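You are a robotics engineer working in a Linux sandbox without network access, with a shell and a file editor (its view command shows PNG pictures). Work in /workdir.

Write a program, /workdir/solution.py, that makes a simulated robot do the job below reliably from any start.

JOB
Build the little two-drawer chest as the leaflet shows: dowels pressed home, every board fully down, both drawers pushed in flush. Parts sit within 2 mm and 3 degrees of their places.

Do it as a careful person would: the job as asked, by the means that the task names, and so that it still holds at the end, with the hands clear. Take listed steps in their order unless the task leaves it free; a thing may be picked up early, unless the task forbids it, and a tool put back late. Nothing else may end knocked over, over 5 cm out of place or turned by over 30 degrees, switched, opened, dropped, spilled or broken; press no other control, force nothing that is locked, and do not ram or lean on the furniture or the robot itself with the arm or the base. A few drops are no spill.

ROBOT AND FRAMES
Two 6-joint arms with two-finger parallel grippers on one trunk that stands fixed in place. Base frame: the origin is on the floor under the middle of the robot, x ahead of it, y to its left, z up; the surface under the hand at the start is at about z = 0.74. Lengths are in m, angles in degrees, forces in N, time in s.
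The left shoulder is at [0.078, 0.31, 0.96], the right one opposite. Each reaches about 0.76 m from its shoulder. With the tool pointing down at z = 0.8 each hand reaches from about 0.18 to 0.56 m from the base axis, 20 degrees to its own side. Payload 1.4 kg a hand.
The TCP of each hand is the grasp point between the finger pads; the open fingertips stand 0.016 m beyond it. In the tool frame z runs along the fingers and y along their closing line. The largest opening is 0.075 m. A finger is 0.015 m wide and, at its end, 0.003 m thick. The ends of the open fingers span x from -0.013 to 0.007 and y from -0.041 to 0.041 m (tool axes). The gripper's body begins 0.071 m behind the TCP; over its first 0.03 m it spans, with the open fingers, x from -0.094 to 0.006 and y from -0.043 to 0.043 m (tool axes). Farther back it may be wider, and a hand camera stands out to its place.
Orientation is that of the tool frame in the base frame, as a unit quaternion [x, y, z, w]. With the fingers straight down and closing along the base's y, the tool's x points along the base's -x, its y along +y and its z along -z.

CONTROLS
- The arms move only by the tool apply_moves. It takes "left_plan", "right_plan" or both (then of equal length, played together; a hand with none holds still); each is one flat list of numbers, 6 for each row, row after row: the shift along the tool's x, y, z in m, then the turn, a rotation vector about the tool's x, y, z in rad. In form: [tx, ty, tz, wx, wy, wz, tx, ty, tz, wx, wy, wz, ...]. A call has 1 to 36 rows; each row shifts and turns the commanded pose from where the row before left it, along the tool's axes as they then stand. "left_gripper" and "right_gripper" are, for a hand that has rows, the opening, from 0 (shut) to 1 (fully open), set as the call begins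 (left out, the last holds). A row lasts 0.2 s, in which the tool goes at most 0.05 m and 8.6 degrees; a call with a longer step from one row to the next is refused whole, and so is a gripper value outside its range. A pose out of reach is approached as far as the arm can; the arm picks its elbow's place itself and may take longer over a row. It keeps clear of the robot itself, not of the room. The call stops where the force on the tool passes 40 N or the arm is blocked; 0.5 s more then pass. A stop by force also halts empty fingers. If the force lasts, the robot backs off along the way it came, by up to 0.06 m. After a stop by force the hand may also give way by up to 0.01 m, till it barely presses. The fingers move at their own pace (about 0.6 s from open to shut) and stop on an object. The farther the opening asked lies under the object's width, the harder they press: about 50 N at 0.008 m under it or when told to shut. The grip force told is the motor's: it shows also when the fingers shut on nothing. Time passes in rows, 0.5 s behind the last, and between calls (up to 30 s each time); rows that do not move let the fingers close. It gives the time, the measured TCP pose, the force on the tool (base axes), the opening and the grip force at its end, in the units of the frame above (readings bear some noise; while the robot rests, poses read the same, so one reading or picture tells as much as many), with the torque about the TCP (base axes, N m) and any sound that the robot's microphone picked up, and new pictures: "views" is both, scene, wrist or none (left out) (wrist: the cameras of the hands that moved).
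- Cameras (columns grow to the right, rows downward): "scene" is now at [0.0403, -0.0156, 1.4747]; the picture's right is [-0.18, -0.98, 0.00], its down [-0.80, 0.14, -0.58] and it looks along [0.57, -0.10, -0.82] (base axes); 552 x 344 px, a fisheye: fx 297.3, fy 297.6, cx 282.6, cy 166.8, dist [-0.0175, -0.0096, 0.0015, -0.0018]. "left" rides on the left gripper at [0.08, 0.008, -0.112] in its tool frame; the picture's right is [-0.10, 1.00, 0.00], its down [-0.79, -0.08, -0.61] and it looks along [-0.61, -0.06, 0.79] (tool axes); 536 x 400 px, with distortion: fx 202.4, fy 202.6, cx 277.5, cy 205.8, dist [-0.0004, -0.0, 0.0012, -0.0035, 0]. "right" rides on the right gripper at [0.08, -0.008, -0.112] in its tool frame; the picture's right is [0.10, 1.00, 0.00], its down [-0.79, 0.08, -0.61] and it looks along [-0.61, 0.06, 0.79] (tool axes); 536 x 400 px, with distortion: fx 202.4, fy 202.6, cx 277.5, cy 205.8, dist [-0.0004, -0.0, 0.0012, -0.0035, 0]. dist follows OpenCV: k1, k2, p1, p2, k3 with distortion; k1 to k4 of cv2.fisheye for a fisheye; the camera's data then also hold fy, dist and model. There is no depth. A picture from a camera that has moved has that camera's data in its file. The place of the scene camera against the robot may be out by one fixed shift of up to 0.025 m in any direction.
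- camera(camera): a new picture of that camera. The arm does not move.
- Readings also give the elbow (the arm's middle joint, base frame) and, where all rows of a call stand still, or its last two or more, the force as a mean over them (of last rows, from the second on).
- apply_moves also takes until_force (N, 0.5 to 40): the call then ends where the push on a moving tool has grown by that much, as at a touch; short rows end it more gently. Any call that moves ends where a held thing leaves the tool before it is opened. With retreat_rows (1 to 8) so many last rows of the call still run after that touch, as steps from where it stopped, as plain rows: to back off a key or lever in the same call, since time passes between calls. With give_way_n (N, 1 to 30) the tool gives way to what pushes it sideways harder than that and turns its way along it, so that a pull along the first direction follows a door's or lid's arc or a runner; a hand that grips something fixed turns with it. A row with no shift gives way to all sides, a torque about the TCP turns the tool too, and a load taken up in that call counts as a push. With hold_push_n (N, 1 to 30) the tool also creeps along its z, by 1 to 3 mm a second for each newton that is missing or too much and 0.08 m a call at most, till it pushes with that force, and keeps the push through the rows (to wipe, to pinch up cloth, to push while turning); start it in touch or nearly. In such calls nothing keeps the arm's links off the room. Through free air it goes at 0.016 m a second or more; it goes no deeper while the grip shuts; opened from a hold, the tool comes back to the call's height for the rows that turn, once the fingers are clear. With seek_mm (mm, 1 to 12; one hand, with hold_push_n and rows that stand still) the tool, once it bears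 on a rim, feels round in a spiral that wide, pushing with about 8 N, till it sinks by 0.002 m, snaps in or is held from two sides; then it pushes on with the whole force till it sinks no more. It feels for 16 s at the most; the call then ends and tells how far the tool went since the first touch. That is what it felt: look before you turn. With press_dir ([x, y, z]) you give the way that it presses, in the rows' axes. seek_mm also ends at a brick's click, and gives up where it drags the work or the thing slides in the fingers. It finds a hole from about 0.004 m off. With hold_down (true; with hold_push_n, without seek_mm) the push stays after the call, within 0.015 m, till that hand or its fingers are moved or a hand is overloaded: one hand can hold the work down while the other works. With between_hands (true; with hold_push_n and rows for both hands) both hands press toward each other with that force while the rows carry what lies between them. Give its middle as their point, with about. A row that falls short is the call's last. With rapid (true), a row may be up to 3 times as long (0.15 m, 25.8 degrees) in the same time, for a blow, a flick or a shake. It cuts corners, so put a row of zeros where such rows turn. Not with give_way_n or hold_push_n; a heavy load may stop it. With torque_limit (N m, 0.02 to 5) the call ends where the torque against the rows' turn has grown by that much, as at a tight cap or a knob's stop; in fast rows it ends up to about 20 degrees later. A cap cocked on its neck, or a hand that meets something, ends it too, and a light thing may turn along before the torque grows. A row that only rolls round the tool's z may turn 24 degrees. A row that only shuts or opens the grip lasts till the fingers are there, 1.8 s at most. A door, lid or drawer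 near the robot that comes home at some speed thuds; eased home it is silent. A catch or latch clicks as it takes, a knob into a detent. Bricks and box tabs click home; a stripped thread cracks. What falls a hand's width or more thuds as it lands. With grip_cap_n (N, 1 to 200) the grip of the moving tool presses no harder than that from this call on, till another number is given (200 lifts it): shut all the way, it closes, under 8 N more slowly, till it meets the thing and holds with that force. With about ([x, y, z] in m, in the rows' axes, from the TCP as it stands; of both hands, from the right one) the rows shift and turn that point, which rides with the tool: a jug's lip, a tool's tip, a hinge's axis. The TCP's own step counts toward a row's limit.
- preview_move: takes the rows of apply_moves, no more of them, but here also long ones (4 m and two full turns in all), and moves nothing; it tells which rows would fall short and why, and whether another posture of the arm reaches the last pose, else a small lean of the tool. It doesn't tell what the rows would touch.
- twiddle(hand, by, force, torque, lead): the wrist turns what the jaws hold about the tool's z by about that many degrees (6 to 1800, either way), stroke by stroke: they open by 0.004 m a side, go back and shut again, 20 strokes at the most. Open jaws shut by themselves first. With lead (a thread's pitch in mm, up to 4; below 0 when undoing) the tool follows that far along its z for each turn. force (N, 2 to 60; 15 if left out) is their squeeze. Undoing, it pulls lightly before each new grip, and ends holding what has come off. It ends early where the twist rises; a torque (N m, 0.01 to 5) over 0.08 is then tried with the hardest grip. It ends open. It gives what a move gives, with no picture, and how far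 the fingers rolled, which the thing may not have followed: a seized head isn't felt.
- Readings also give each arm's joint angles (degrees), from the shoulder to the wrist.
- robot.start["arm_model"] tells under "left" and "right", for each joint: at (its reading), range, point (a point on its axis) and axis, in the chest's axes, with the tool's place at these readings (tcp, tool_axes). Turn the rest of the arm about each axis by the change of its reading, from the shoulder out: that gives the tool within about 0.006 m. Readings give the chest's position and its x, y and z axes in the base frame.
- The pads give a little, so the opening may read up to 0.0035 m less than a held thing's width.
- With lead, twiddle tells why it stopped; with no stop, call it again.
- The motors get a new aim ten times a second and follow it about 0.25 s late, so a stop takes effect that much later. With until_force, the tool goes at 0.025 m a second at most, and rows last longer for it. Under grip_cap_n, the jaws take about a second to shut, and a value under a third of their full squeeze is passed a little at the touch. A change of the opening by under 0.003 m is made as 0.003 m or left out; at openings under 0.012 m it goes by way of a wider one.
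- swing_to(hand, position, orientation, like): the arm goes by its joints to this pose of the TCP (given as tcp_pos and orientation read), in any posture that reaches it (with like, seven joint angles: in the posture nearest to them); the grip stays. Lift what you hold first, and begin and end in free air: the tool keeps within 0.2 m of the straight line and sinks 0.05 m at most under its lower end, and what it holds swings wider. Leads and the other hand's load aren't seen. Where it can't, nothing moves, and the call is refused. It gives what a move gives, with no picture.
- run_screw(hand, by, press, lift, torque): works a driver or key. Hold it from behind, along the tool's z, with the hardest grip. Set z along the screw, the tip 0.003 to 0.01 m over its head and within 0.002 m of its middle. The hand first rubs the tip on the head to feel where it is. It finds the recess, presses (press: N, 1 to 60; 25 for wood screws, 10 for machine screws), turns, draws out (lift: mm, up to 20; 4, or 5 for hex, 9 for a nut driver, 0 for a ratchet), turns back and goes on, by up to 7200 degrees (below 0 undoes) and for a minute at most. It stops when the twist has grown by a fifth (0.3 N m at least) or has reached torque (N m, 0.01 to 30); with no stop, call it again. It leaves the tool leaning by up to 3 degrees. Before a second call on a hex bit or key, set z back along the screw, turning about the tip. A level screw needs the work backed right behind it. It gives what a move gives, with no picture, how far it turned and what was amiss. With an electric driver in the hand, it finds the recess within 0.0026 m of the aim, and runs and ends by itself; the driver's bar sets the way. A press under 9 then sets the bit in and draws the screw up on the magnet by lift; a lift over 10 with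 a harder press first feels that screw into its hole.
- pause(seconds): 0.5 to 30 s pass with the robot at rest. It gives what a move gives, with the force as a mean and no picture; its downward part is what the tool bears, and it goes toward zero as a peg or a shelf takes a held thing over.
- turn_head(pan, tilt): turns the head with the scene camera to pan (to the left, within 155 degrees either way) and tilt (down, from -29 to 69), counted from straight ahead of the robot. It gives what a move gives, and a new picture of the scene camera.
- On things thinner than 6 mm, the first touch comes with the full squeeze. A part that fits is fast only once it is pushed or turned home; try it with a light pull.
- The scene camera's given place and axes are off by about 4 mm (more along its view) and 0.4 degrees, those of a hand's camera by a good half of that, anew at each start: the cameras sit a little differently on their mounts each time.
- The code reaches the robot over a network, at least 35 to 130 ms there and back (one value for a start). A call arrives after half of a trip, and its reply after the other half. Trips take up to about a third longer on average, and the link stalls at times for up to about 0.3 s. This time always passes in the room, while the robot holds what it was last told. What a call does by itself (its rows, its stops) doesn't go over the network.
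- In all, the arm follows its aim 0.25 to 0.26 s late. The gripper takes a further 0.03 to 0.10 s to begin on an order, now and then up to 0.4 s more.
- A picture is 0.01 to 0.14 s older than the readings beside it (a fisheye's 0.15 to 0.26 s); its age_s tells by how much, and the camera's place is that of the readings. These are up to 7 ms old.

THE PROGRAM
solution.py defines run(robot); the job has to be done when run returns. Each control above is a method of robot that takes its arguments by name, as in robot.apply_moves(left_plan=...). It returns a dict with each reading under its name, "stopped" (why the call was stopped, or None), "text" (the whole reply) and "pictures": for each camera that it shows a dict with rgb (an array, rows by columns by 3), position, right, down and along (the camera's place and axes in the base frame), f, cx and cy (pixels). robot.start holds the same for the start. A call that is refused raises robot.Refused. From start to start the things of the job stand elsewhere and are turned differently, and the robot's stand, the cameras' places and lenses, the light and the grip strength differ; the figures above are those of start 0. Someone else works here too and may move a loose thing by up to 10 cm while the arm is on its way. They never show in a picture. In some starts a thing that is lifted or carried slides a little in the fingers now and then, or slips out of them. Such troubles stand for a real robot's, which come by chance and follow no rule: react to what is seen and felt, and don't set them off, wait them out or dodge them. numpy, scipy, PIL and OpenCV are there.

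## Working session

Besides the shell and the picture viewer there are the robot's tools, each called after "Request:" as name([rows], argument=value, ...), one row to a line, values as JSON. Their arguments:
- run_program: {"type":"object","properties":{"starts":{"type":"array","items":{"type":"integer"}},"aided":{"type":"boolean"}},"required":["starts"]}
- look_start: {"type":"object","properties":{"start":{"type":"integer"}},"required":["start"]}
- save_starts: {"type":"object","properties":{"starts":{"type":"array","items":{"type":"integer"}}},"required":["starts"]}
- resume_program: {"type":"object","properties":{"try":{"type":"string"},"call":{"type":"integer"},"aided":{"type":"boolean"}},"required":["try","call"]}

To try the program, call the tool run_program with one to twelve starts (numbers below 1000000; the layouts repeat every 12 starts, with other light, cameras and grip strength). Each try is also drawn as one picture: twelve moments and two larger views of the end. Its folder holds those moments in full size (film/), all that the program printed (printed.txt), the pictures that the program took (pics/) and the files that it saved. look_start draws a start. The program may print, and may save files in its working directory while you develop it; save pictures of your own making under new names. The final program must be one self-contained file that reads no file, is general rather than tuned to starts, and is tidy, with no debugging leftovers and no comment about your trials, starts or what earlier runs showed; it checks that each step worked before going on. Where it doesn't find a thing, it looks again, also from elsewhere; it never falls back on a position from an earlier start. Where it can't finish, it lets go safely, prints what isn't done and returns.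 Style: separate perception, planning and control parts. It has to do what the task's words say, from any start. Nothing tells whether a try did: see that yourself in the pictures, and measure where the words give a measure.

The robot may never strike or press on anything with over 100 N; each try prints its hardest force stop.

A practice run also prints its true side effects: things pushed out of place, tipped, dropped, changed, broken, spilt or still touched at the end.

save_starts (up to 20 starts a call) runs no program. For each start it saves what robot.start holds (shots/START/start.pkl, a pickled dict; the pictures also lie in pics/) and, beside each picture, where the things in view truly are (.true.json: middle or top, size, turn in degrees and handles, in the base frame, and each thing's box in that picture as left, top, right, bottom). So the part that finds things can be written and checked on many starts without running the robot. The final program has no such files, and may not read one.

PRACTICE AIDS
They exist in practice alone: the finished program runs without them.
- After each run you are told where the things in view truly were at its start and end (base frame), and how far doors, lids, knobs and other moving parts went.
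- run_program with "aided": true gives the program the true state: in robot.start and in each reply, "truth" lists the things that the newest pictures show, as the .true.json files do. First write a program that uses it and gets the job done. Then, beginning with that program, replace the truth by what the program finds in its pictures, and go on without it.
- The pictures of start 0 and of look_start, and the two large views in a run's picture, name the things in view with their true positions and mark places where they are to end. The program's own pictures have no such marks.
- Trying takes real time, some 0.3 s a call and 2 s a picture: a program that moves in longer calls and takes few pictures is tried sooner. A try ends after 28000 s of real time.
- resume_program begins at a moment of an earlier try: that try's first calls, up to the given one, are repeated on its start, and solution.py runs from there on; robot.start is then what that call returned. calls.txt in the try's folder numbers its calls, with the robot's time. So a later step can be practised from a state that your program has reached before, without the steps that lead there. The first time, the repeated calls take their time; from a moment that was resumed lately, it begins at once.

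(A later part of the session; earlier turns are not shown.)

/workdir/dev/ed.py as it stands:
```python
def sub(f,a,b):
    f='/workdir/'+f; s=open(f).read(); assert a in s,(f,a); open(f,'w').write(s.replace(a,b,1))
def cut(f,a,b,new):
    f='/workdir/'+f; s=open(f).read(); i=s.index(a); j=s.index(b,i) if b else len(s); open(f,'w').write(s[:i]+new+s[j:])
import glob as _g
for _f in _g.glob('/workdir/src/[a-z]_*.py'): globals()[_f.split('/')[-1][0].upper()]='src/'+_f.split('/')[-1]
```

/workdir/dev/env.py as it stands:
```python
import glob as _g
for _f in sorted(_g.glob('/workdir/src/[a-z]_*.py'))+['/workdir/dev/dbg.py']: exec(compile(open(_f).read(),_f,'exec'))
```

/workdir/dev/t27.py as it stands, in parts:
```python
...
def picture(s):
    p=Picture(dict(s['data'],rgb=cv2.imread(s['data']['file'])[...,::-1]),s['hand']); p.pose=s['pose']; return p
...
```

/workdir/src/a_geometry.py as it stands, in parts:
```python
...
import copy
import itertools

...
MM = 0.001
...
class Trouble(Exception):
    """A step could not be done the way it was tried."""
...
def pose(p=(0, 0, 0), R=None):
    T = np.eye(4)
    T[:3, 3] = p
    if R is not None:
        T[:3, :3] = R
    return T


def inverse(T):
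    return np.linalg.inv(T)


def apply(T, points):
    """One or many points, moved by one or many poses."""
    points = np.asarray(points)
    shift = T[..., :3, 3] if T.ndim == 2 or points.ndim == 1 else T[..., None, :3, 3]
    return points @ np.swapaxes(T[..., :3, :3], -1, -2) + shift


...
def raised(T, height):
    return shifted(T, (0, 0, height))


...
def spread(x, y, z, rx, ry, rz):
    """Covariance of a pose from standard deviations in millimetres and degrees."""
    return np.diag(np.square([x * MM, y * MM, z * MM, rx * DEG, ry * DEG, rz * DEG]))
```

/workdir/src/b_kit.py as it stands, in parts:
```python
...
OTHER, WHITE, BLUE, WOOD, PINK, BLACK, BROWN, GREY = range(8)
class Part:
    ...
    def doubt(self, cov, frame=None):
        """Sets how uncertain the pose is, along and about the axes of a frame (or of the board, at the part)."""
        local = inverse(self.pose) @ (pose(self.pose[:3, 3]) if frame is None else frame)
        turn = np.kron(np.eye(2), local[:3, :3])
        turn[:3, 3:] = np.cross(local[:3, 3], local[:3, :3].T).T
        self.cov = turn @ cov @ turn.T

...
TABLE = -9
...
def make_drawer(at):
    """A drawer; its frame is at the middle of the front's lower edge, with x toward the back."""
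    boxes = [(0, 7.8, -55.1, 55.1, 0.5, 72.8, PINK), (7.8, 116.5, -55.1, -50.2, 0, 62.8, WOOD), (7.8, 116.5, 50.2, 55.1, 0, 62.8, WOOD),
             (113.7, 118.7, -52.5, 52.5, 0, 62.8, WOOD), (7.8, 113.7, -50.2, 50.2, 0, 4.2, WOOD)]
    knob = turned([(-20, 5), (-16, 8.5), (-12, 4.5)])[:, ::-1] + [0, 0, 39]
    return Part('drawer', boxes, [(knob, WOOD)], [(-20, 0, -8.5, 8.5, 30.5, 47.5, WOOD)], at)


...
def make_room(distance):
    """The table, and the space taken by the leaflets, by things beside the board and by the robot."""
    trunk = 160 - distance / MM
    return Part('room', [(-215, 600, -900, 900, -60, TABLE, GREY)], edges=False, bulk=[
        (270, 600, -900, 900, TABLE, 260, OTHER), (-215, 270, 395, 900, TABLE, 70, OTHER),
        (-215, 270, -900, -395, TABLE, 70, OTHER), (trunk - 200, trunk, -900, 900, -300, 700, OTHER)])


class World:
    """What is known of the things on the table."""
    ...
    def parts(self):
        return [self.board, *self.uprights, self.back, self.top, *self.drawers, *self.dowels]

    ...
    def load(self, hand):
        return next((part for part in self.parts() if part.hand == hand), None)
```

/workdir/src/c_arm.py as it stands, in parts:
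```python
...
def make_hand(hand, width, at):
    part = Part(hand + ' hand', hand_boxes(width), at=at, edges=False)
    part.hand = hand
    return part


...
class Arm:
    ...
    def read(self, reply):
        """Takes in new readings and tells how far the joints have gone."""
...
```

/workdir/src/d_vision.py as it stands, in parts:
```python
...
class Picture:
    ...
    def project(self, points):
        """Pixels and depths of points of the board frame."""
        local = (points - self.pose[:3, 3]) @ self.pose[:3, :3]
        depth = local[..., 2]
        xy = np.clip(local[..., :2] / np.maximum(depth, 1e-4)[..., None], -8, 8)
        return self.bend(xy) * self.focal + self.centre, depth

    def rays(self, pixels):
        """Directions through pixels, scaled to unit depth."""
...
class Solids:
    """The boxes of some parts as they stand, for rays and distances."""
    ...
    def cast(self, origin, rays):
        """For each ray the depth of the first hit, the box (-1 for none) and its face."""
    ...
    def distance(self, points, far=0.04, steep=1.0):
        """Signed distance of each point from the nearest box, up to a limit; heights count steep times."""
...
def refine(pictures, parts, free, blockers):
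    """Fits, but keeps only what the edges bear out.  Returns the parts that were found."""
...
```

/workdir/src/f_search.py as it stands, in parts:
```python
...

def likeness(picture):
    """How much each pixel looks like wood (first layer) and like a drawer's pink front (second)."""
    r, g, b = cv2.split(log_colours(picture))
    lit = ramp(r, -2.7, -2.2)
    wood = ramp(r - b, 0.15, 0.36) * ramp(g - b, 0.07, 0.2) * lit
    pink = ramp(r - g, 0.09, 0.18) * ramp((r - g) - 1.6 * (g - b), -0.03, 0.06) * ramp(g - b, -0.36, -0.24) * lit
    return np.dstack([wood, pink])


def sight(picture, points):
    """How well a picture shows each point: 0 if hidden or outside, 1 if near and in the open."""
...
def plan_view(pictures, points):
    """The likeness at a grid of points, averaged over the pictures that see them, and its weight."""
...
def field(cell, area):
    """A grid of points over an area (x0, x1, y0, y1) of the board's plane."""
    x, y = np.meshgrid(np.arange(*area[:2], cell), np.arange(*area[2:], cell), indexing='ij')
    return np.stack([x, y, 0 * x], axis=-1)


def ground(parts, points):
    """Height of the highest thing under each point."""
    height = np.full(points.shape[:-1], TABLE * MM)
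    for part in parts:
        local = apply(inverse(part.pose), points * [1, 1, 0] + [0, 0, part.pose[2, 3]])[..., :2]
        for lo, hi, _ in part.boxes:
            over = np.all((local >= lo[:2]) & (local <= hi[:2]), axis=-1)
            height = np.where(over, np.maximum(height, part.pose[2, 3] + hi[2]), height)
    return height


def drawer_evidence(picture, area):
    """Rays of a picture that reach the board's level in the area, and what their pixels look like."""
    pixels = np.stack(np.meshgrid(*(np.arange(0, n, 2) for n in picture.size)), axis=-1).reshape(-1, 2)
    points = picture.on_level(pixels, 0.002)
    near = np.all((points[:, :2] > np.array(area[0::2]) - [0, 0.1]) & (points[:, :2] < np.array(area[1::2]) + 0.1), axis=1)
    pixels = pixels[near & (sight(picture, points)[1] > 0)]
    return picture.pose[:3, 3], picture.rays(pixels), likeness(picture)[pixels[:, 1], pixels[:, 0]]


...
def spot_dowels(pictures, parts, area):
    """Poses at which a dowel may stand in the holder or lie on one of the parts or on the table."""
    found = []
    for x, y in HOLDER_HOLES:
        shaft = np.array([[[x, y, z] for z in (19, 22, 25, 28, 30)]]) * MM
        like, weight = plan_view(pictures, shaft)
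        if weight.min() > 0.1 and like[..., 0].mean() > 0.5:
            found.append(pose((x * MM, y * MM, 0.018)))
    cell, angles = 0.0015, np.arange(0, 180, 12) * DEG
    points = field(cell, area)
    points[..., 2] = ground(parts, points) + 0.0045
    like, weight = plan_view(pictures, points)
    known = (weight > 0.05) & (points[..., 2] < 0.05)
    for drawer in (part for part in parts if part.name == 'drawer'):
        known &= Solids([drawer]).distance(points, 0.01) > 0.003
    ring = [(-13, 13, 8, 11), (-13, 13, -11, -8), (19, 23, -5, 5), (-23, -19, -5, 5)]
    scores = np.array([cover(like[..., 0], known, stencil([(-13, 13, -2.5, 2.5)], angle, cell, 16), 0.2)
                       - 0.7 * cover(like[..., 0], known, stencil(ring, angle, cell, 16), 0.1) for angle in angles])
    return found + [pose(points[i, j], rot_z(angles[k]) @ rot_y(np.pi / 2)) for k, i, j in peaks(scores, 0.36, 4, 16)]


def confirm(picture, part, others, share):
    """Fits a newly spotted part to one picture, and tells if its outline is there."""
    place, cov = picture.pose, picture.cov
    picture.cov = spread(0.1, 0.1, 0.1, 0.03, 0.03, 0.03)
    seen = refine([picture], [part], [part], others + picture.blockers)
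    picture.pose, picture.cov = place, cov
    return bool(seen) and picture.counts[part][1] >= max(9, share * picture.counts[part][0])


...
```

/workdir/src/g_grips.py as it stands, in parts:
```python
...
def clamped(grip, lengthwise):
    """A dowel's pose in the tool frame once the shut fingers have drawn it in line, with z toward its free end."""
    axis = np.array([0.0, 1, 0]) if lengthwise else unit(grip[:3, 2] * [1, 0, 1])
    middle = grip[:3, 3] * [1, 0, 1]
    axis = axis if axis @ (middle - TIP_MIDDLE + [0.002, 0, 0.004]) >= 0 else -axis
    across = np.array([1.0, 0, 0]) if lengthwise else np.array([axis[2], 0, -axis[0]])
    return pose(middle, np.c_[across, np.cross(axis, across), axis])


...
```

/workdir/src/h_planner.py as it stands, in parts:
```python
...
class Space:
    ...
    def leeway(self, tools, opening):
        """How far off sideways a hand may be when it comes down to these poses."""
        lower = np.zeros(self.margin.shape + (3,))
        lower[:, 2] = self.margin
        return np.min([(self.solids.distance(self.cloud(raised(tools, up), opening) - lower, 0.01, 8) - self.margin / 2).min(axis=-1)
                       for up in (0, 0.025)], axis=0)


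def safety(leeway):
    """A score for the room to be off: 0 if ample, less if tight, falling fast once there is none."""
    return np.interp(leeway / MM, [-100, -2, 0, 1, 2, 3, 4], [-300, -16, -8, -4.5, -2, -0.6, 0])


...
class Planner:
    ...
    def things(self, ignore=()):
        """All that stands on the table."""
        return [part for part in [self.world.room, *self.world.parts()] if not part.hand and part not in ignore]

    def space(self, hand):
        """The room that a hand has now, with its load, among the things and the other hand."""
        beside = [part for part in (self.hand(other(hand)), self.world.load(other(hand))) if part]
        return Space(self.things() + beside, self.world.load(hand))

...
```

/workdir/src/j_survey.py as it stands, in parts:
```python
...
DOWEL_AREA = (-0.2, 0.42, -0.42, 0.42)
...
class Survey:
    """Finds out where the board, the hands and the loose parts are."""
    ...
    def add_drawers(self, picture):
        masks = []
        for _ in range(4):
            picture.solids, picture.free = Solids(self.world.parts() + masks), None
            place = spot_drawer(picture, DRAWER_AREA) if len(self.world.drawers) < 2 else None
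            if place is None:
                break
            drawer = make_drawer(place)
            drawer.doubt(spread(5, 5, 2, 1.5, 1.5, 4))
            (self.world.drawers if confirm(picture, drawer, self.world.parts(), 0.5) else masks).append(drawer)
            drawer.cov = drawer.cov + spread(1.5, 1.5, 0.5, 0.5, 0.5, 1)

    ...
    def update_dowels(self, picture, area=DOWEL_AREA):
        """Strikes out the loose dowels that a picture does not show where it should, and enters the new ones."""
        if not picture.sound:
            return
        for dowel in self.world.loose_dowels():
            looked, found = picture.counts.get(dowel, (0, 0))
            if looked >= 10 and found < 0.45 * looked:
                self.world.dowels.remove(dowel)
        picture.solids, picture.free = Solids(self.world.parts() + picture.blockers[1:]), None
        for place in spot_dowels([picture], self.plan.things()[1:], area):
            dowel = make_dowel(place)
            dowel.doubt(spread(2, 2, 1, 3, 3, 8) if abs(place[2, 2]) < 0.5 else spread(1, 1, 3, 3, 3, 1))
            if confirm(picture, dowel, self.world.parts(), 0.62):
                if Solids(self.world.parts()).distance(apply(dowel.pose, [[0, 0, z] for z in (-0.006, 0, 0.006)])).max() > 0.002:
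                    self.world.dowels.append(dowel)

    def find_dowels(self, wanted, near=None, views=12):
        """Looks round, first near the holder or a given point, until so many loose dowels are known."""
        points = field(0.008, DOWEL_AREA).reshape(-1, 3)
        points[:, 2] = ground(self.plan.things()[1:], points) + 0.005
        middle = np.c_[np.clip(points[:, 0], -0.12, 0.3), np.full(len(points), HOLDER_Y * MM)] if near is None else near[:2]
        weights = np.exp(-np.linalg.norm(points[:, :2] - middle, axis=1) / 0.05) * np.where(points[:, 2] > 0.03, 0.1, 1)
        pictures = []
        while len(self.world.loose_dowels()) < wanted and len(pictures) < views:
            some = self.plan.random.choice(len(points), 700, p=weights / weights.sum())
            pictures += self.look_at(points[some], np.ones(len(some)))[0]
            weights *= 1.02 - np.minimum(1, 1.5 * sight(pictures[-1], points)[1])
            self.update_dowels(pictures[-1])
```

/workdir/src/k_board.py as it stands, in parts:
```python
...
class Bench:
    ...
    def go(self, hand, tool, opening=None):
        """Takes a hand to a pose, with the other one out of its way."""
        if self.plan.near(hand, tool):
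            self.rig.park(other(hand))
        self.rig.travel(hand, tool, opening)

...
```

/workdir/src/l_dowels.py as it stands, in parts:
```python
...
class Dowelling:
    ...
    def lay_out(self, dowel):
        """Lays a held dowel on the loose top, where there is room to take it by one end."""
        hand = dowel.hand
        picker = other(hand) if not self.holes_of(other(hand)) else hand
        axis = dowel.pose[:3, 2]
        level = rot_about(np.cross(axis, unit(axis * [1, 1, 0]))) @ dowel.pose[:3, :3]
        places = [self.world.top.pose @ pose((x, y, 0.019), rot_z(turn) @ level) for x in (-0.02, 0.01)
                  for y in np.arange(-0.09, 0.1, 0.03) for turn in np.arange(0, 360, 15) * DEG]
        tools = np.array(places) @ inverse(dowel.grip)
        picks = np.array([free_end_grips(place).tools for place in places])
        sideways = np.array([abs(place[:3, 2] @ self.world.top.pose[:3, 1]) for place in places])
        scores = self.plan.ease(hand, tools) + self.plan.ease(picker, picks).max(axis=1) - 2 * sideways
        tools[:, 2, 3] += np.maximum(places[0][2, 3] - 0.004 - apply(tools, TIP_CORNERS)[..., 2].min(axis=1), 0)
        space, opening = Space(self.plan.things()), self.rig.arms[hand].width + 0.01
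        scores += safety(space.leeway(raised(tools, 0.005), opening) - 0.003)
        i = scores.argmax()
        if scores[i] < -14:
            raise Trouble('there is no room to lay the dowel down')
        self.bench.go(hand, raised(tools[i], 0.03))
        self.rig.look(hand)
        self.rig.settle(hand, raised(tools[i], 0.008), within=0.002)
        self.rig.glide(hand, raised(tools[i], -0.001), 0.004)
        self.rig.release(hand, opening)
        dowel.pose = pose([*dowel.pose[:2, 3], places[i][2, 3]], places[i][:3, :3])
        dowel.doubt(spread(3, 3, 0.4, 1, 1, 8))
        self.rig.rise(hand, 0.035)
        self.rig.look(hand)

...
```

```bash
cd /workdir; for s in 0 2 7; do echo "=== $s"; grep -E "==|TROUBLE|dowels" /tmp/mock$s/log.txt | cut -c1-150 | head -70; done
```

```text
=== 0
[30 53s] dowels [([-25.0, -158.0, 4.0], None), ([-75.0, -204.0, 4.0], None), ([174.0, -202.0, 4.0], None), ([135.0, -201.0, 4.0], None), ([365.1, -144
[30 53s] == pick [174.0, -202.0, 4.0] None right -0.2 False known 6 empty 6
[51 85s] == hand_over ('right', [8.0, 0.0, 8.3], [0.99, 0.0, -0.13], 13.0)
[79 135s] == insert ('left', [0.6, -0.0, 16.5], [0.21, -0.0, 0.98], 14.5) (115, 127.5)
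[97 164s] == drive ('left', [0.6, -0.0, 16.5], [0.21, -0.0, 0.98], 14.5) (115, 127.5) True
[102 169s] == pick [135.0, -201.0, 4.0] None right -0.3 True known 5 empty 5
[123 201s] == lay_out ('right', [-2.3, 0.0, 8.9], [-1.0, 0.0, -0.01], 24.5)
[131 220s] == pick [-88.8, -90.9, 44.0] None left -0.2 False known 5 empty 5
[153 258s] == hand_over ('left', [8.7, 0.0, 8.4], [0.99, 0.0, -0.13], 12.0)
[182 309s] == insert ('right', [1.9, -0.0, 16.0], [0.22, -0.0, 0.98], 15.0) (115, -127.5)
[200 338s] == drive ('right', [1.9, -0.0, 16.0], [0.22, -0.0, 0.98], 15.0) (115, -127.5) True
[205 343s] == nudge [365.1, -144.9, -5.0] None right -8.7 known 4 empty 4
[215 362s] dowels [([-25.0, -158.0, 4.0], None), ([-75.0, -204.0, 4.0], None), ([-1.0, -151.0, 4.0], None)]
[215 362s] == pick [363.0, -169.8, -5.0] None right -2.9 True known 4 empty 4
[236 392s] == lay_out ('right', [1.1, 0.0, 12.7], [0.0, 1.0, 0.0], 30.0)
[243 405s] == pick [-118.9, -30.7, 44.0] None left -0.3 True known 4 empty 4
[265 443s] == lay_out ('left', [-1.1, 0.0, 9.0], [0.0, 1.0, 0.0], 30.0)
[272 453s] == pick [-118.9, -90.1, 44.0] None left -0.2 True known 4 empty 4
[293 484s] == lay_out ('left', [-2.0, -0.0, 10.0], [-0.98, -0.0, -0.18], 30.0)
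[300 493s] == pick [-119.0, -89.7, 44.0] None right -0.4 True known 4 empty 4
[322 532s] == lay_out ('right', [-1.1, -0.0, 9.5], [0.0, 1.0, 0.0], 30.0)
[329 541s] == pick [-118.8, -90.4, 44.0] None right -0.3 True known 4 empty 4
[350 569s] == lay_out ('right', [-1.3, 0.0, 9.6], [0.0, 1.0, 0.0], 30.0)
[357 579s] == pick [-1.0, -151.0, 4.0] None right -4.2 True known 4 empty 4
[368 594s] == lay_out ('right', [5.0, 0.0, 10.1], [0.0, 1.0, 0.0], 30.0)
[375 605s] == pick [-120.5, -59.0, 44.0] None left -0.2 True known 4 empty 4
[387 631s] == lay_out ('left', [-1.4, 0.0, 9.4], [0.99, 0.0, 0.13], 22.5)
[394 640s] == pick [-89.5, -90.2, 44.0] None left -0.2 False known 4 empty 4
[415 669s] == hand_over ('left', [8.7, 0.0, 8.4], [0.99, 0.0, -0.13], 12.5)
[444 720s] == insert ('right', [1.4, -0.0, 15.8], [0.22, -0.0, 0.98], 15.0) (43, -127.5)
[462 749s] == drive ('right', [1.4, -0.0, 15.8], [0.22, -0.0, 0.98], 15.0) (43, -127.5) True
[467 755s] == pick [-75.0, -204.0, 4.0] None right -3.1 True known 3 empty 3
[488 785s] == lay_out ('right', [-4.6, -0.0, 11.5], [0.0, 1.0, 0.0], 30.0)
[495 796s] == pick [-120.5, -59.0, 44.0] None left -0.3 True known 3 empty 3
[517 834s] == lay_out ('left', [-0.7, 0.0, 9.0], [0.0, 1.0, 0.0], 30.0)
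[524 843s] == pick [-118.6, -59.9, 44.0] None right -0.2 True known 3 empty 3
[536 868s] == lay_out ('right', [-1.0, 0.0, 9.7], [0.99, -0.0, 0.13], 22.0)
[543 878s] == pick [-88.9, -90.9, 44.0] None left -0.2 False known 3 empty 3
[565 916s] == hand_over ('left', [8.6, 0.0, 8.4], [0.99, 0.0, -0.13], 12.5)
[593 962s] == insert ('right', [1.7, 0.0, 15.9], [0.22, 0.0, 0.98], 15.0) (43, 0)
[611 991s] == drive ('right', [1.7, 0.0, 15.9], [0.22, 0.0, 0.98], 15.0) (43, 0) True
[616 996s] == pick [-120.8, -89.0, 44.0] None left -0.2 True known 2 empty 2
[628 1022s] == lay_out ('left', [-1.0, -0.0, 9.2], [0.98, -0.0, 0.17], 22.0)
[635 1033s] == pick [-120.5, -91.2, 44.0] None left -0.2 True known 2 empty 2
[656 1061s] == lay_out ('left', [-2.1, 0.0, 9.5], [-0.99, 0.0, -0.14], 30.0)
[663 1071s] == pick [-88.6, -89.5, 44.0] None left -0.2 False known 2 empty 2
[684 1100s] == hand_over ('left', [8.6, 0.0, 8.4], [0.99, 0.0, -0.13], 12.5)
[712 1147s] == insert ('right', [0.7, 0.0, 16.1], [0.21, 0.0, 0.98], 15.0) (115, 0)
[730 1175s] == drive ('right', [0.7, 0.0, 16.1], [0.21, 0.0, 0.98], 15.0) (115, 0) True
[735 1181s] == pick [-25.0, -158.0, 4.0] None right -6.1 True known 1 empty 1
[756 1208s] == lay_out ('right', [4.9, -0.0, 9.8], [0.0, 1.0, 0.0], 30.0)
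[763 1219s] == pick [-120.4, -89.0, 44.0] None left -0.3 True known 1 empty 1
[775 1245s] == lay_out ('left', [-1.3, -0.0, 9.4], [0.99, 0.0, 0.17], 22.5)
[782 1257s] == pick [-118.9, -89.6, 44.0] None left -0.2 True known 1 empty 1
[803 1284s] == lay_out ('left', [-0.7, 0.0, 9.1], [0.99, 0.0, 0.15], 21.5)
[810 1294s] == pick [-120.8, -91.1, 44.0] None left -0.3 True known 1 empty 1
[831 1326s] == lay_out ('left', [-2.4, -0.0, 9.1], [0.0, 1.0, 0.0], 30.0)
[838 1335s] == pick [-120.7, -90.9, 44.0] None right -0.2 True known 1 empty 1
[850 1361s] == lay_out ('right', [-1.4, -0.0, 10.0], [0.99, -0.0, 0.16], 22.5)
[857 1370s] == pick [-120.5, -88.8, 44.0] None right -0.2 True known 1 empty 1
[878 1397s] == lay_out ('right', [0.1, 0.0, 9.9], [0.99, 0.0, 0.17], 21.0)
[885 1407s] == pick [-120.6, -88.7, 44.0] None left -0.2 True known 1 empty 1
[907 1445s] == lay_out ('left', [-0.7, -0.0, 8.6], [0.0, 1.0, 0.0], 30.0)
[914 1454s] == pick [-118.5, -89.9, 44.0] None right -0.2 True known 1 empty 1
[926 1479s] == lay_out ('right', [-1.7, 0.0, 9.9], [-0.99, 0.0, -0.16], 30.0)
[933 1488s] == pick [-120.5, -88.8, 44.0] None left -0.3 True known 1 empty 1
[955 1526s] == lay_out ('left', [-1.2, 0.0, 8.6], [0.0, 1.0, 0.0], 30.0)
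[962 1535s] == pick [-118.5, -89.9, 44.0] None left -0.2 True known 1 empty 1
[983 1563s] == lay_out ('left', [-1.9, -0.0, 8.8], [0.0, 1.0, 0.0], 30.0)
[990 1572s] == pick [-121.0, -91.1, 44.0] None left -0.2 True known 1 empty 1
=== 2
[29 52s] dowels [([-20.0, -178.0, 18.0], None), ([-63.0, -202.0, 4.0], None), ([80.0, -147.0, 4.0], None), ([-12.0, -49.0, 4.0], None), ([320.8, -177.
[29 52s] == pick [-20.0, -178.0, 18.0] None left 0.0 False known 5 empty 6
[51 88s] == insert ('left', [0.5, -0.0, 14.4], [0.21, -0.0, 0.98], 16.5) (43, 0)
[69 114s] == drive ('left', [0.5, -0.0, 14.4], [0.21, -0.0, 0.98], 16.5) (43, 0) True
[74 119s] == pick [-12.0, -49.0, 4.0] None left -0.2 True known 4 empty 5
[95 147s] == lay_out ('left', [-1.9, 0.0, 9.6], [1.0, 0.0, -0.02], 23.0)
[102 158s] == pick [-89.7, -90.5, 44.0] None left -0.2 False known 4 empty 5
[123 187s] == hand_over ('left', [9.0, 0.0, 9.1], [0.99, 0.0, -0.14], 12.0)
[151 238s] == insert ('right', [0.3, 0.0, 16.0], [0.21, 0.0, 0.98], 15.0) (43, -127.5)
[169 266s] == drive ('right', [0.3, 0.0, 16.0], [0.21, 0.0, 0.98], 15.0) (43, -127.5) True
[174 272s] == pick [80.0, -147.0, 4.0] None left -2.5 True known 3 empty 4
[186 297s] == lay_out ('left', [-0.2, -0.0, 9.8], [0.98, -0.0, -0.18], 21.5)
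[193 308s] == pick [-88.8, -89.2, 44.0] None right -0.2 False known 3 empty 4
[216 350s] == hand_over ('right', [9.6, -0.0, 7.9], [0.99, -0.0, -0.14], 11.5)
[244 398s] == insert ('left', [1.8, -0.0, 15.9], [0.22, -0.0, 0.98], 15.0) (115, 0)
[262 426s] == drive ('left', [1.8, -0.0, 15.9], [0.22, -0.0, 0.98], 15.0) (115, 0) True
[267 432s] dowels [([-63.0, -202.0, 4.0], None), ([320.8, -177.2, -5.0], None)]
[267 432s] == pick [-63.0, -202.0, 4.0] None right -3.2 True known 2 empty 3
[289 469s] == lay_out ('right', [-5.2, -0.0, 11.9], [0.0, 1.0, 0.0], 30.0)
[296 479s] == pick [-118.9, -89.9, 44.0] None left -0.4 True known 2 empty 3
[308 504s] == lay_out ('left', [0.4, -0.0, 10.5], [0.99, 0.0, 0.14], 20.5)
[315 514s] == pick [-89.7, -90.2, 44.0] None right -0.2 False known 2 empty 3
[337 552s] == hand_over ('right', [8.7, -0.0, 8.2], [0.99, -0.0, -0.13], 12.0)
[365 599s] == insert ('left', [0.6, -0.0, 16.0], [0.21, -0.0, 0.98], 15.0) (43, 127.5)
[383 625s] == drive ('left', [0.6, -0.0, 16.0], [0.21, -0.0, 0.98], 15.0) (43, 127.5) True
[388 630s] dowels [([320.8, -177.2, -5.0], None)]
[388 630s] == nudge [320.8, -177.2, -5.0] None right -1.6 known 1 empty 2
[398 651s] dowels []
[398 651s] == pick [307.2, -156.3, -5.0] None left -3.3 True known 1 empty 2
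[420 688s] == lay_out ('left', [-1.6, -0.0, 13.4], [-0.68, 0.0, 0.74], 18.5)
[427 700s] == pick [-119.3, -89.0, 44.0] None right -0.2 False known 1 empty 2
[449 740s] == hand_over ('right', [10.3, -0.0, 7.8], [0.99, -0.0, -0.14], 10.5)
[477 790s] == insert ('left', [1.5, 0.0, 16.0], [0.22, 0.0, 0.98], 15.0) (115, 127.5)
[485 807s] == drive ('left', [1.5, 0.0, 16.0], [0.22, 0.0, 0.98], 15.0) (115, 127.5) True
[490 813s] dowels []
[490 813s] dowels []
[490 813s] TROUBLE no loose dowel can be taken
[490 813s] == recover
[495 818s] dowels []
[495 818s] dowels []
[495 818s] TROUBLE no loose dowel can be taken
[495 818s] == recover
[500 824s] dowels []
[500 824s] dowels []
[500 824s] TROUBLE no loose dowel can be taken
[500 824s] == recover
[505 830s] dowels []
[505 830s] dowels []
[505 830s] TROUBLE no loose dowel can be taken
[505 830s] == recover
[510 835s] dowels []
[510 835s] dowels []
[510 835s] TROUBLE no loose dowel can be taken
[510 835s] == recover
[515 841s] dowels []
[515 841s] dowels []
[515 841s] TROUBLE no loose dowel can be taken
[515 841s] == recover
[520 847s] dowels []
[520 847s] dowels []
[520 847s] TROUBLE no loose dowel can be taken
[520 847s] == recover
[525 853s] dowels []
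[525 853s] dowels []
[525 853s] TROUBLE no loose dowel can be taken
[525 853s] == recover
[530 858s] dowels []
[530 858s] dowels []
[530 858s] TROUBLE no loose dowel can be taken
[530 858s] == recover
=== 7
[29 51s] dowels [([-94.7, -209.9, 4.0], None), ([-5.0, -112.4, 4.0], None), ([-52.8, -157.6, 4.0], None), ([307.1, -58.5, -5.0], None), ([-73.5, -199.
[29 51s] == pick [-5.0, -112.4, 4.0] None left -0.1 True known 6 empty 6
[51 89s] == lay_out ('left', [-0.9, -0.0, 9.2], [1.0, 0.0, -0.05], 22.0)
[58 100s] == pick [-89.8, -90.6, 44.0] None left -0.2 False known 6 empty 6
[79 128s] == hand_over ('left', [9.2, 0.0, 8.9], [0.99, -0.0, -0.14], 12.0)
[107 175s] == insert ('right', [0.9, 0.0, 16.1], [0.22, 0.0, 0.98], 15.0) (43, -127.5)
[125 204s] == drive ('right', [0.9, 0.0, 16.1], [0.22, 0.0, 0.98], 15.0) (43, -127.5) True
[130 209s] == pick [169.9, -175.5, 4.0] None left -0.6 True known 5 empty 5
[152 247s] == lay_out ('left', [-0.1, 0.0, 10.9], [0.9, 0.0, -0.44], 21.5)
[159 262s] == pick [-118.8, -89.2, 44.0] None right -0.2 False known 5 empty 5
[181 303s] == hand_over ('right', [10.6, -0.0, 8.6], [1.0, -0.0, 0.0], 10.5)
[209 352s] == insert ('left', [1.0, 0.0, 16.0], [0.22, 0.0, 0.98], 15.0) (43, 0)
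[217 368s] == drive ('left', [1.0, 0.0, 16.0], [0.22, 0.0, 0.98], 15.0) (43, 0) True
[222 374s] == pick [307.1, -58.5, -5.0] None left -1.5 True known 4 empty 4
[243 403s] == lay_out ('left', [0.1, -0.0, 11.4], [0.64, 0.0, -0.77], 24.0)
[250 415s] == pick [-119.1, -89.2, 44.0] None right -0.2 False known 4 empty 4
[272 455s] == hand_over ('right', [9.7, 0.0, 8.2], [0.99, 0.0, -0.14], 11.0)
[300 506s] == insert ('left', [0.5, -0.0, 15.9], [0.21, -0.0, 0.98], 15.0) (115, 0)
[308 521s] == drive ('left', [0.5, -0.0, 15.9], [0.21, -0.0, 0.98], 15.0) (115, 0) True
[313 526s] == pick [-52.8, -157.6, 4.0] None left -6.5 True known 3 empty 3
[334 555s] == lay_out ('left', [-7.7, 0.0, 11.1], [0.0, 1.0, 0.0], 30.0)
[341 565s] == pick [-120.0, -90.5, 44.0] None left -0.2 True known 3 empty 3
[362 597s] == lay_out ('left', [-2.0, 0.0, 10.0], [-0.99, -0.0, -0.17], 30.0)
[369 607s] == pick [-118.9, -89.2, 44.0] None right -0.2 True known 3 empty 3
[391 645s] == lay_out ('right', [-2.1, -0.0, 9.5], [-0.99, -0.0, -0.14], 30.0)
[398 655s] == pick [-88.6, -90.6, 44.0] None right -0.2 False known 3 empty 3
[419 683s] == hand_over ('right', [8.6, -0.0, 8.4], [0.99, -0.0, -0.13], 12.5)
[447 731s] == insert ('left', [1.0, -0.0, 16.0], [0.21, -0.0, 0.98], 15.0) (43, 127.5)
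[455 746s] == drive ('left', [1.0, -0.0, 16.0], [0.21, -0.0, 0.98], 15.0) (43, 127.5) True
[460 752s] TROUBLE no loose dowel can be taken
[460 752s] == recover
[465 757s] dowels []
[465 757s] dowels []
[465 757s] TROUBLE no loose dowel can be taken
[465 757s] == recover
[470 763s] dowels []
[470 763s] dowels []
[470 763s] TROUBLE no loose dowel can be taken
[470 763s] == recover
[476 770s] dowels []
[476 770s] dowels []
[476 770s] TROUBLE no loose dowel can be taken
[476 770s] == recover
[481 776s] dowels []
[481 776s] dowels []
[481 776s] TROUBLE no loose dowel can be taken
[481 776s] == recover
[486 782s] dowels []
[486 782s] dowels []
[486 782s] TROUBLE no loose dowel can be taken
[486 782s] == recover
[491 788s] dowels []
[491 788s] dowels []
[491 788s] TROUBLE no loose dowel can be taken
[491 788s] == recover
[496 793s] dowels []
[496 793s] dowels []
[496 793s] TROUBLE no loose dowel can be taken
[496 793s] == recover
[501 799s] dowels []
[501 799s] dowels []
[501 799s] TROUBLE no loose dowel can be taken
[501 799s] == recover
[506 805s] dowels []
[506 805s] dowels []
[506 805s] TROUBLE no loose dowel can be taken
[506 805s] == recover
[511 811s] dowels []
[511 811s] dowels []
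[511 811s] TROUBLE no loose dowel can be taken
```

```bash
cd /workdir; grep -h "dowels \[" runs/023_start42/log.txt; cat > dev/t29.py <<'E'
exec(open('dev/env.py').read())
LAY=pickle.load(open('/tmp/lay.pkl','rb'))
for st in range(12):
    B,T,A,seats=LAY[st]; print(st,[(*(apply(inverse(B),t['centre'])*1e3).round().astype(int).tolist(),int(t['yaw']+90)%180) for t in T if 'dowel' in t['name']],[(*(apply(inverse(B),t['centre'])*1e3).round().astype(int).tolist()[:2],int(t['yaw']+90)) for t in T if 'drawer' in t['name']])
E
python3 dev/t29.py
```

```text
[51 121s] dowels [([282.0, -210.9, -5.4], [281.5, -211.3, -5.0]), ([40.6, -148.3, 3.7], [41.1, -147.6, 4.0]), ([65.3, -226.2, 67.2], [41.1, -147.6, 4.0]), ([170.5, -57.0, 3.8], [170.0, -57.1, 4.0]), ([-32.7, -298.1, 69.4], [41.1, -147.6, 4.0]), ([-166.2, 73.3, 45.2], [-8.3, -107.3, 4.0]), ([-166.2, 44.3, 45.4], [-8.3, -107.3, 4.0]), ([-167.1, -13.4, 44.6], [-8.3, -107.3, 4.0]), ([-166.3, 7.6, 45.2], [-8.3, -107.3, 4.0])]
0 [(-25, -158, 4, 178), (-75, -204, 4, 163), (174, -202, 4, 105), (135, -201, 4, 86), (202, -141, -5, 95), (-1, -151, 4, 147)] [(-84, -280, 0), (88, -280, 0)]
1 [(-55, -207, 4, 128), (-123, -153, 4, 161), (-115, -207, 4, 7), (198, -80, -5, 45), (1, -35, 4, 172), (-13, -82, 4, 97)] [(-85, -280, 0), (60, -284, 264)]
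2 [(-20, -178, 18, 14), (-63, -202, 4, 158), (80, -147, 4, 142), (-12, -49, 4, 161), (192, -176, -5, 81)] [(-106, -300, 83), (87, -280, 0)]
3 [(-7, -209, 4, 122), (176, -146, 4, 77), (-58, -220, 4, 47), (-119, -154, 4, 8), (133, -180, 4, 133), (0, -24, 4, 97)] [(-68, -316, -1), (86, -280, 0)]
4 [(-66, -208, 4, 177), (-105, -210, 4, 99), (-28, -155, 4, 174), (201, -144, -5, 104), (179, -252, 4, 170), (-11, -71, 4, 111)] [(-127, -310, 14), (38, -283, 107)]
5 [(-101, -177, 18, 179), (-21, -205, 4, 166), (76, -200, 4, 166), (-13, -132, 4, 100), (178, -142, 4, 61), (-13, -85, 4, 89)] [(-86, -279, -1), (107, -328, -6)]
6 [(-78, -152, 4, 22), (39, -150, 4, 140), (187, -216, 1, 57), (-12, -107, 4, 94), (-4, -21, 4, 40), (169, -57, 4, 153)] [(-92, -293, -66), (87, -280, -2)]
7 [(-95, -210, 4, 152), (-5, -112, 4, 166), (-53, -158, 4, 179), (191, -53, -5, 104), (-74, -199, 4, 166), (170, -176, 4, 173)] [(-87, -279, 1), (116, -288, -56)]
8 [(-82, -207, 4, 5), (116, -154, 4, 150), (85, -151, 4, 11), (140, -215, 4, 56), (-3, -51, 4, 103), (-9, -106, 4, 5)] [(-85, -279, -1), (58, -279, 268)]
9 [(-58, -148, 4, 40), (-22, -149, 4, 177), (85, -156, 4, 9), (22, -203, 4, 5), (-8, -118, 4, 33), (197, -251, -5, 135)] [(-85, -280, 0), (82, -300, 168)]
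10 [(-84, -151, 4, 19), (-60, -178, 18, 0), (57, -242, 4, 11), (207, -83, -5, 69), (-2, -227, 4, 33), (-13, -30, 4, 98)] [(-103, -304, -67), (187, -296, -14)]
11 [(2, -206, 4, 145), (-100, -155, 4, 172), (0, -86, 4, 163), (153, -179, 4, 36), (193, -77, -5, 92), (6, -154, 4, 160)] [(-126, -301, -48), (92, -312, -11)]
```

```bash
cd /workdir; cat > dev/t32.py <<'E'
__name__='x'; exec(open('dev/t27.py').read())
tot=[0,0,0]
for run in sys.argv[1:]:
    for s in pickle.load(open(f'/tmp/pics_{run}.pkl','rb')):
        if not s['truth'] or any(q[2] for q in s['parts']) or s['board'] is None: continue
        p=picture(s); w=World(); w.room=make_room(.5); w.room.pose=s['room']
        w.drawers=[make_drawer(q[1]) for q in s['parts'] if q[0]=='drawer']
        for d in w.drawers: d.doubt(spread(4,4,1,1,1,2))
        bl=[w.room]+[make_hand(*h) for h in s['hands']]; p.cov=spread(.7,.7,.7,.2,.2,.2); parts=w.parts(); refine([p],parts,parts[1:],bl); p.blockers=bl
        sv=Survey.__new__(Survey); sv.world=w; sv.plan=Planner(w,None,None); sv.update_dowels(p)
        tr=np.array([apply(inverse(s['board']),t['centre']) for t in s['truth'] if 'dowel' in t['name']]+[[9,9,9]])
        e=[np.linalg.norm(tr-d.pose[:3,3],axis=1).min() for d in w.dowels]; vis=sight(p,tr+[0,0,.003])[1]
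        miss=[(t*1e3).round().tolist() for t,v in zip(tr,vis) if v>0.5 and not any(np.linalg.norm(d.pose[:3,3]-t)<0.012 for d in w.dowels)]
        ph=[((d.pose[:3,3]*1e3).round().tolist()) for d,x in zip(w.dowels,e) if x>0.012]
        tot=np.add(tot,[len(e)-len(ph),len(ph),len(miss)])
        if ph or miss: print(run,s['n'],'ok',len(e)-len(ph),'phantom',ph,'missed',miss)
print(tot)
E
python3 dev/t32.py 023_start27 023_start34 023_start42
```

```text
023_start27 6 ok 1 phantom [[313.0, 2.0, -4.0], [336.0, 39.0, -4.0], [315.0, 12.0, -5.0]] missed []
023_start27 10 ok 0 phantom [[363.0, 23.0, -4.0]] missed []
023_start27 12 ok 0 phantom [[150.0, -125.0, 22.0]] missed []
023_start27 15 ok 1 phantom [[142.0, -315.0, 8.0], [144.0, -265.0, 8.0], [132.0, -322.0, 8.0], [110.0, -311.0, 9.0]] missed []
023_start27 17 ok 3 phantom [[127.0, -320.0, 9.0], [141.0, -312.0, 9.0]] missed []
023_start27 21 ok 2 phantom [[189.0, -142.0, -5.0]] missed []
023_start27 23 ok 2 phantom [[-26.0, -357.0, 9.0], [-41.0, -326.0, 10.0]] missed []
023_start27 26 ok 0 phantom [[109.0, -188.0, 17.0]] missed []
023_start27 50 ok 0 phantom [[-138.0, 365.0, -5.0], [-138.0, 380.0, -4.0]] missed []
023_start27 51 ok 1 phantom [[-20.0, -354.0, 8.0], [-13.0, -346.0, 8.0], [-11.0, -327.0, 8.0]] missed []
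023_start27 53 ok 2 phantom [[131.0, -237.0, 10.0], [120.0, -288.0, 10.0], [145.0, -251.0, 9.0]] missed [[-2.0, -208.0, 4.0], [138.0, -176.0, 4.0], [-116.0, -157.0, 4.0]]
023_start27 57 ok 2 phantom [[419.0, 38.0, -5.0]] missed []
023_start27 59 ok 2 phantom [[-39.0, -274.0, 9.0]] missed [[-53.0, -223.0, 4.0]]
023_start27 62 ok 2 phantom [[-36.0, -271.0, 9.0]] missed [[138.0, -176.0, 4.0], [-53.0, -223.0, 4.0]]
023_start34 6 ok 1 phantom [[305.0, 48.0, -4.0], [327.0, 90.0, -4.0]] missed []
023_start34 10 ok 0 phantom [[357.0, 81.0, -4.0], [327.0, 39.0, -4.0]] missed []
023_start34 15 ok 3 phantom [] missed [[-60.0, -178.0, 18.0]]
023_start34 17 ok 4 phantom [] missed [[-84.0, -151.0, 4.0]]
023_start34 19 ok 2 phantom [[253.0, -277.0, 13.0]] missed [[-60.0, -178.0, 18.0]]
023_start34 21 ok 1 phantom [[210.0, -68.0, -5.0]] missed []
023_start34 23 ok 3 phantom [[-77.0, -336.0, 8.0], [-48.0, -324.0, 7.0], [-69.0, -317.0, 7.0]] missed []
023_start34 26 ok 0 phantom [[151.0, -23.0, 22.0]] missed []
023_start34 31 ok 0 phantom [[147.0, -132.0, 22.0]] missed []
023_start34 35 ok 4 phantom [[-50.0, -342.0, 9.0], [-65.0, -302.0, 8.0]] missed []
023_start34 48 ok 0 phantom [[-143.0, 367.0, -5.0], [-143.0, 378.0, -5.0]] missed []
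023_start34 49 ok 3 phantom [[-69.0, -293.0, 9.0], [-57.0, -347.0, 8.0], [-45.0, -334.0, 8.0], [-72.0, -342.0, 8.0], [-78.0, -301.0, 8.0], [-62.0, -295.0, 9.0]] missed [[-61.0, -177.0, 18.0]]
023_start34 51 ok 2 phantom [[250.0, -271.0, 11.0], [-70.0, -314.0, 8.0], [-88.0, -269.0, 9.0]] missed [[-84.0, -152.0, 4.0], [-61.0, -177.0, 18.0]]
023_start34 53 ok 3 phantom [[-59.0, -289.0, 8.0], [-69.0, -271.0, 7.0]] missed [[-61.0, -177.0, 18.0]]
023_start34 57 ok 3 phantom [[-64.0, -279.0, 10.0], [-83.0, -259.0, 9.0]] missed [[-61.0, -177.0, 18.0]]
023_start42 6 ok 1 phantom [[341.0, -18.0, -4.0], [366.0, 15.0, -4.0]] missed []
023_start42 8 ok 0 phantom [] missed [[39.0, -150.0, 4.0]]
023_start42 15 ok 0 phantom [[144.0, -259.0, 8.0], [142.0, -315.0, 8.0]] missed []
023_start42 17 ok 1 phantom [[140.0, -309.0, 9.0]] missed []
023_start42 19 ok 3 phantom [] missed [[39.0, -150.0, 4.0], [187.0, -216.0, 1.0]]
023_start42 21 ok 1 phantom [] missed [[187.0, -216.0, 1.0]]
023_start42 23 ok 1 phantom [[-56.0, -303.0, 9.0], [-69.0, -313.0, 9.0]] missed []
023_start42 45 ok 0 phantom [[-145.0, 390.0, -4.0]] missed []
023_start42 51 ok 0 phantom [[-166.0, 72.0, 45.0], [-167.0, -13.0, 44.0], [-167.0, 3.0, 45.0]] missed []
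023_start42 53 ok 1 phantom [[-137.0, -276.0, 9.0], [-106.0, -261.0, 9.0], [-38.0, -327.0, 9.0], [-111.0, -356.0, 9.0]] missed []
023_start42 57 ok 1 phantom [[-134.0, -274.0, 9.0], [-41.0, -331.0, 9.0], [-108.0, -261.0, 9.0], [-33.0, -314.0, 9.0]] missed [[41.0, -148.0, 4.0]]
[85 73 19]
```

```bash
cd /workdir; python3 - <<'E'
exec(open('dev/ed.py').read())
sub(F,"known &= Solids([drawer]).distance(points, 0.01) > 0.003","known &= np.any(np.abs(apply(inverse(drawer.pose), points)[..., :2] - [0.06, 0]) > [0.062, 0.057], axis=-1)")
sub(F,"def confirm(picture, part, others, share):",'''def stands_out(picture, dowel):
    """Whether a picture shows wood within the outline of a dowel, and something else all round it."""
    pixels, depth = picture.project(apply(dowel.pose, dowel.rounds[0][0]))
    shape = np.zeros(picture.rgb.shape[:2], np.uint8)
    cv2.fillConvexPoly(shape, cv2.convexHull(np.round(16 * pixels).astype(np.int32)), 1, shift=4)
    away = cv2.distanceTransform(1 - shape, cv2.DIST_L2, 3) * depth.mean() / picture.focal[0]
    wood, shares = likeness(picture)[..., 0], []
    for area, inner in ((shape > 0, True), ((away > 0.002) & (away < 0.0045), False)):
        rows, columns = np.nonzero(area)
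        if len(rows) < 12:
            return False
        hit, box, _ = picture.solids.cast(picture.pose[:3, 3], picture.rays(np.c_[columns, rows]))
        telling = hit > depth.mean() - 0.004 if inner else ~np.isin(picture.solids.colour[box], (WOOD, PINK))
        if telling.mean() < 0.4:
            return False
        shares.append(wood[rows, columns][telling].mean())
    return shares[0] > 0.5 and shares[1] < 0.22


def confirm(picture, part, others):''')
sub(F,">= max(9, share * picture.counts[part][0])",">= 8")
sub(J,"confirm(picture, drawer, self.world.parts(), 0.5)","confirm(picture, drawer, self.world.parts())")
sub(J,"if confirm(picture, dowel, self.world.parts(), 0.62):","if confirm(picture, dowel, self.world.parts()) and stands_out(picture, dowel):")
sub(F,"def likeness(picture):\n    \"\"\"How","@functools.lru_cache(4)\ndef likeness(picture):\n    \"\"\"How")
sub(A,"import itertools","import functools\nimport itertools")
E
python3 dev/t32.py 023_start27 023_start34 023_start42
```

```text
023_start27 6 ok 1 phantom [[313.0, 2.0, -4.0], [336.0, 39.0, -4.0]] missed []
023_start27 10 ok 0 phantom [[363.0, 23.0, -4.0]] missed []
023_start27 21 ok 3 phantom [[189.0, -142.0, -5.0]] missed []
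023_start27 26 ok 0 phantom [[109.0, -188.0, 17.0]] missed []
023_start27 50 ok 0 phantom [[-138.0, 365.0, -5.0], [-138.0, 388.0, -5.0]] missed []
023_start27 53 ok 4 phantom [[191.0, -136.0, -5.0]] missed [[-116.0, -157.0, 4.0]]
023_start27 57 ok 3 phantom [[419.0, 38.0, -5.0]] missed []
023_start27 62 ok 3 phantom [] missed [[138.0, -176.0, 4.0]]
023_start34 6 ok 2 phantom [[285.0, 40.0, -4.0], [305.0, 48.0, -4.0], [298.0, 76.0, -4.0], [327.0, 90.0, -4.0]] missed []
023_start34 10 ok 1 phantom [[357.0, 81.0, -4.0], [327.0, 39.0, -4.0]] missed []
023_start34 15 ok 3 phantom [] missed [[-60.0, -178.0, 18.0]]
023_start34 17 ok 6 phantom [] missed [[-84.0, -151.0, 4.0]]
023_start34 19 ok 2 phantom [] missed [[-60.0, -178.0, 18.0]]
023_start34 31 ok 0 phantom [[138.0, -133.0, 21.0]] missed []
023_start34 48 ok 0 phantom [[-143.0, 367.0, -5.0], [-143.0, 378.0, -5.0]] missed []
023_start34 49 ok 4 phantom [[-98.0, -157.0, 4.0]] missed []
023_start34 51 ok 2 phantom [] missed [[-84.0, -152.0, 4.0], [-61.0, -177.0, 18.0]]
023_start42 6 ok 1 phantom [[341.0, -18.0, -4.0], [366.0, 15.0, -4.0]] missed []
023_start42 8 ok 0 phantom [] missed [[39.0, -150.0, 4.0]]
023_start42 10 ok 0 phantom [[363.0, -30.0, -4.0]] missed []
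023_start42 19 ok 4 phantom [] missed [[187.0, -216.0, 1.0]]
023_start42 21 ok 1 phantom [] missed [[187.0, -216.0, 1.0]]
023_start42 23 ok 2 phantom [[-65.0, -147.0, 4.0]] missed []
[102  23  10]
```

```bash
cd /workdir; python3 - <<'E'
exec(open('dev/ed.py').read())
cut(F,"def ground(","def drawer_evidence",'''def resting_places(parts, cell, area):
    """A grid of points where the middle of a lying dowel could be, and which of them are open to one."""
    points = field(cell, area)
    height, closed = np.full(points.shape[:-1], -1.0), np.zeros(points.shape[:-1], bool)
    for part in parts:
        local = apply(inverse(part.pose), points + [0, 0, part.pose[2, 3]])[..., :2]
        for lo, hi, colour in part.boxes + [box for box in part.bulk if box[2] == OTHER]:
            over = np.all((local >= lo[:2]) & (local <= hi[:2]), axis=-1)
            height = np.where(over, np.maximum(height, part.pose[2, 3] + hi[2]), height)
            closed |= over & (part.name == 'drawer')
    points[..., 2] = np.maximum(height, TABLE * MM) + 0.0045
    return points, (height > -0.5) & (height < 0.045) & ~closed


''')
cut(F,"    points = field(cell, area)\n    points[..., 2] = ground","    ring = [","""    points, open_ = resting_places(parts, cell, area)
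    like, weight = plan_view(pictures, points)
    known = (weight > 0.05) & open_
""")
sub(J,"spot_dowels([picture], self.plan.things()[1:], area)","spot_dowels([picture], self.plan.things(), area)")
cut(J,"        points = field(0.008, DOWEL_AREA)","        middle = ","""        points, open_ = resting_places(self.plan.things(), 0.008, DOWEL_AREA)
        points = points[open_]
""")
sub(B,"(270, 600, -900, 900, TABLE, 260, OTHER)","(265, 600, -900, 900, TABLE, 260, OTHER)")
# lay_out: check the room for the next grip too
cut(L,"        i = scores.argmax()\n","        self.bench.go(hand, raised(tools[i], 0.03))","""        scores += [safety(space.leeway(options, 0.018)).max() if score > scores.max() - 6 else -np.inf
                   for options, score in zip(picks, scores)]
        i = scores.argmax()
        if scores[i] < -14:
            raise Trouble('there is no room to lay the dowel down')
""")
E
python3 dev/t32.py 023_start27 023_start34 023_start42 | tail -8; grep -n "sideways" src/l_dowels.py
```

```text
023_start34 31 ok 0 phantom [[138.0, -133.0, 21.0]] missed []
023_start34 49 ok 4 phantom [[-98.0, -157.0, 4.0]] missed []
023_start34 51 ok 2 phantom [] missed [[-84.0, -152.0, 4.0], [-61.0, -177.0, 18.0]]
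023_start42 8 ok 0 phantom [] missed [[39.0, -150.0, 4.0]]
023_start42 19 ok 4 phantom [] missed [[187.0, -216.0, 1.0]]
023_start42 21 ok 1 phantom [] missed [[187.0, -216.0, 1.0]]
023_start42 23 ok 2 phantom [[-65.0, -147.0, 4.0]] missed []
[107   8  10]
168:        sideways = np.array([abs(place[:3, 2] @ self.world.top.pose[:3, 1]) for place in places])
169:        scores = self.plan.ease(hand, tools) + self.plan.ease(picker, picks).max(axis=1) - 2 * sideways
```

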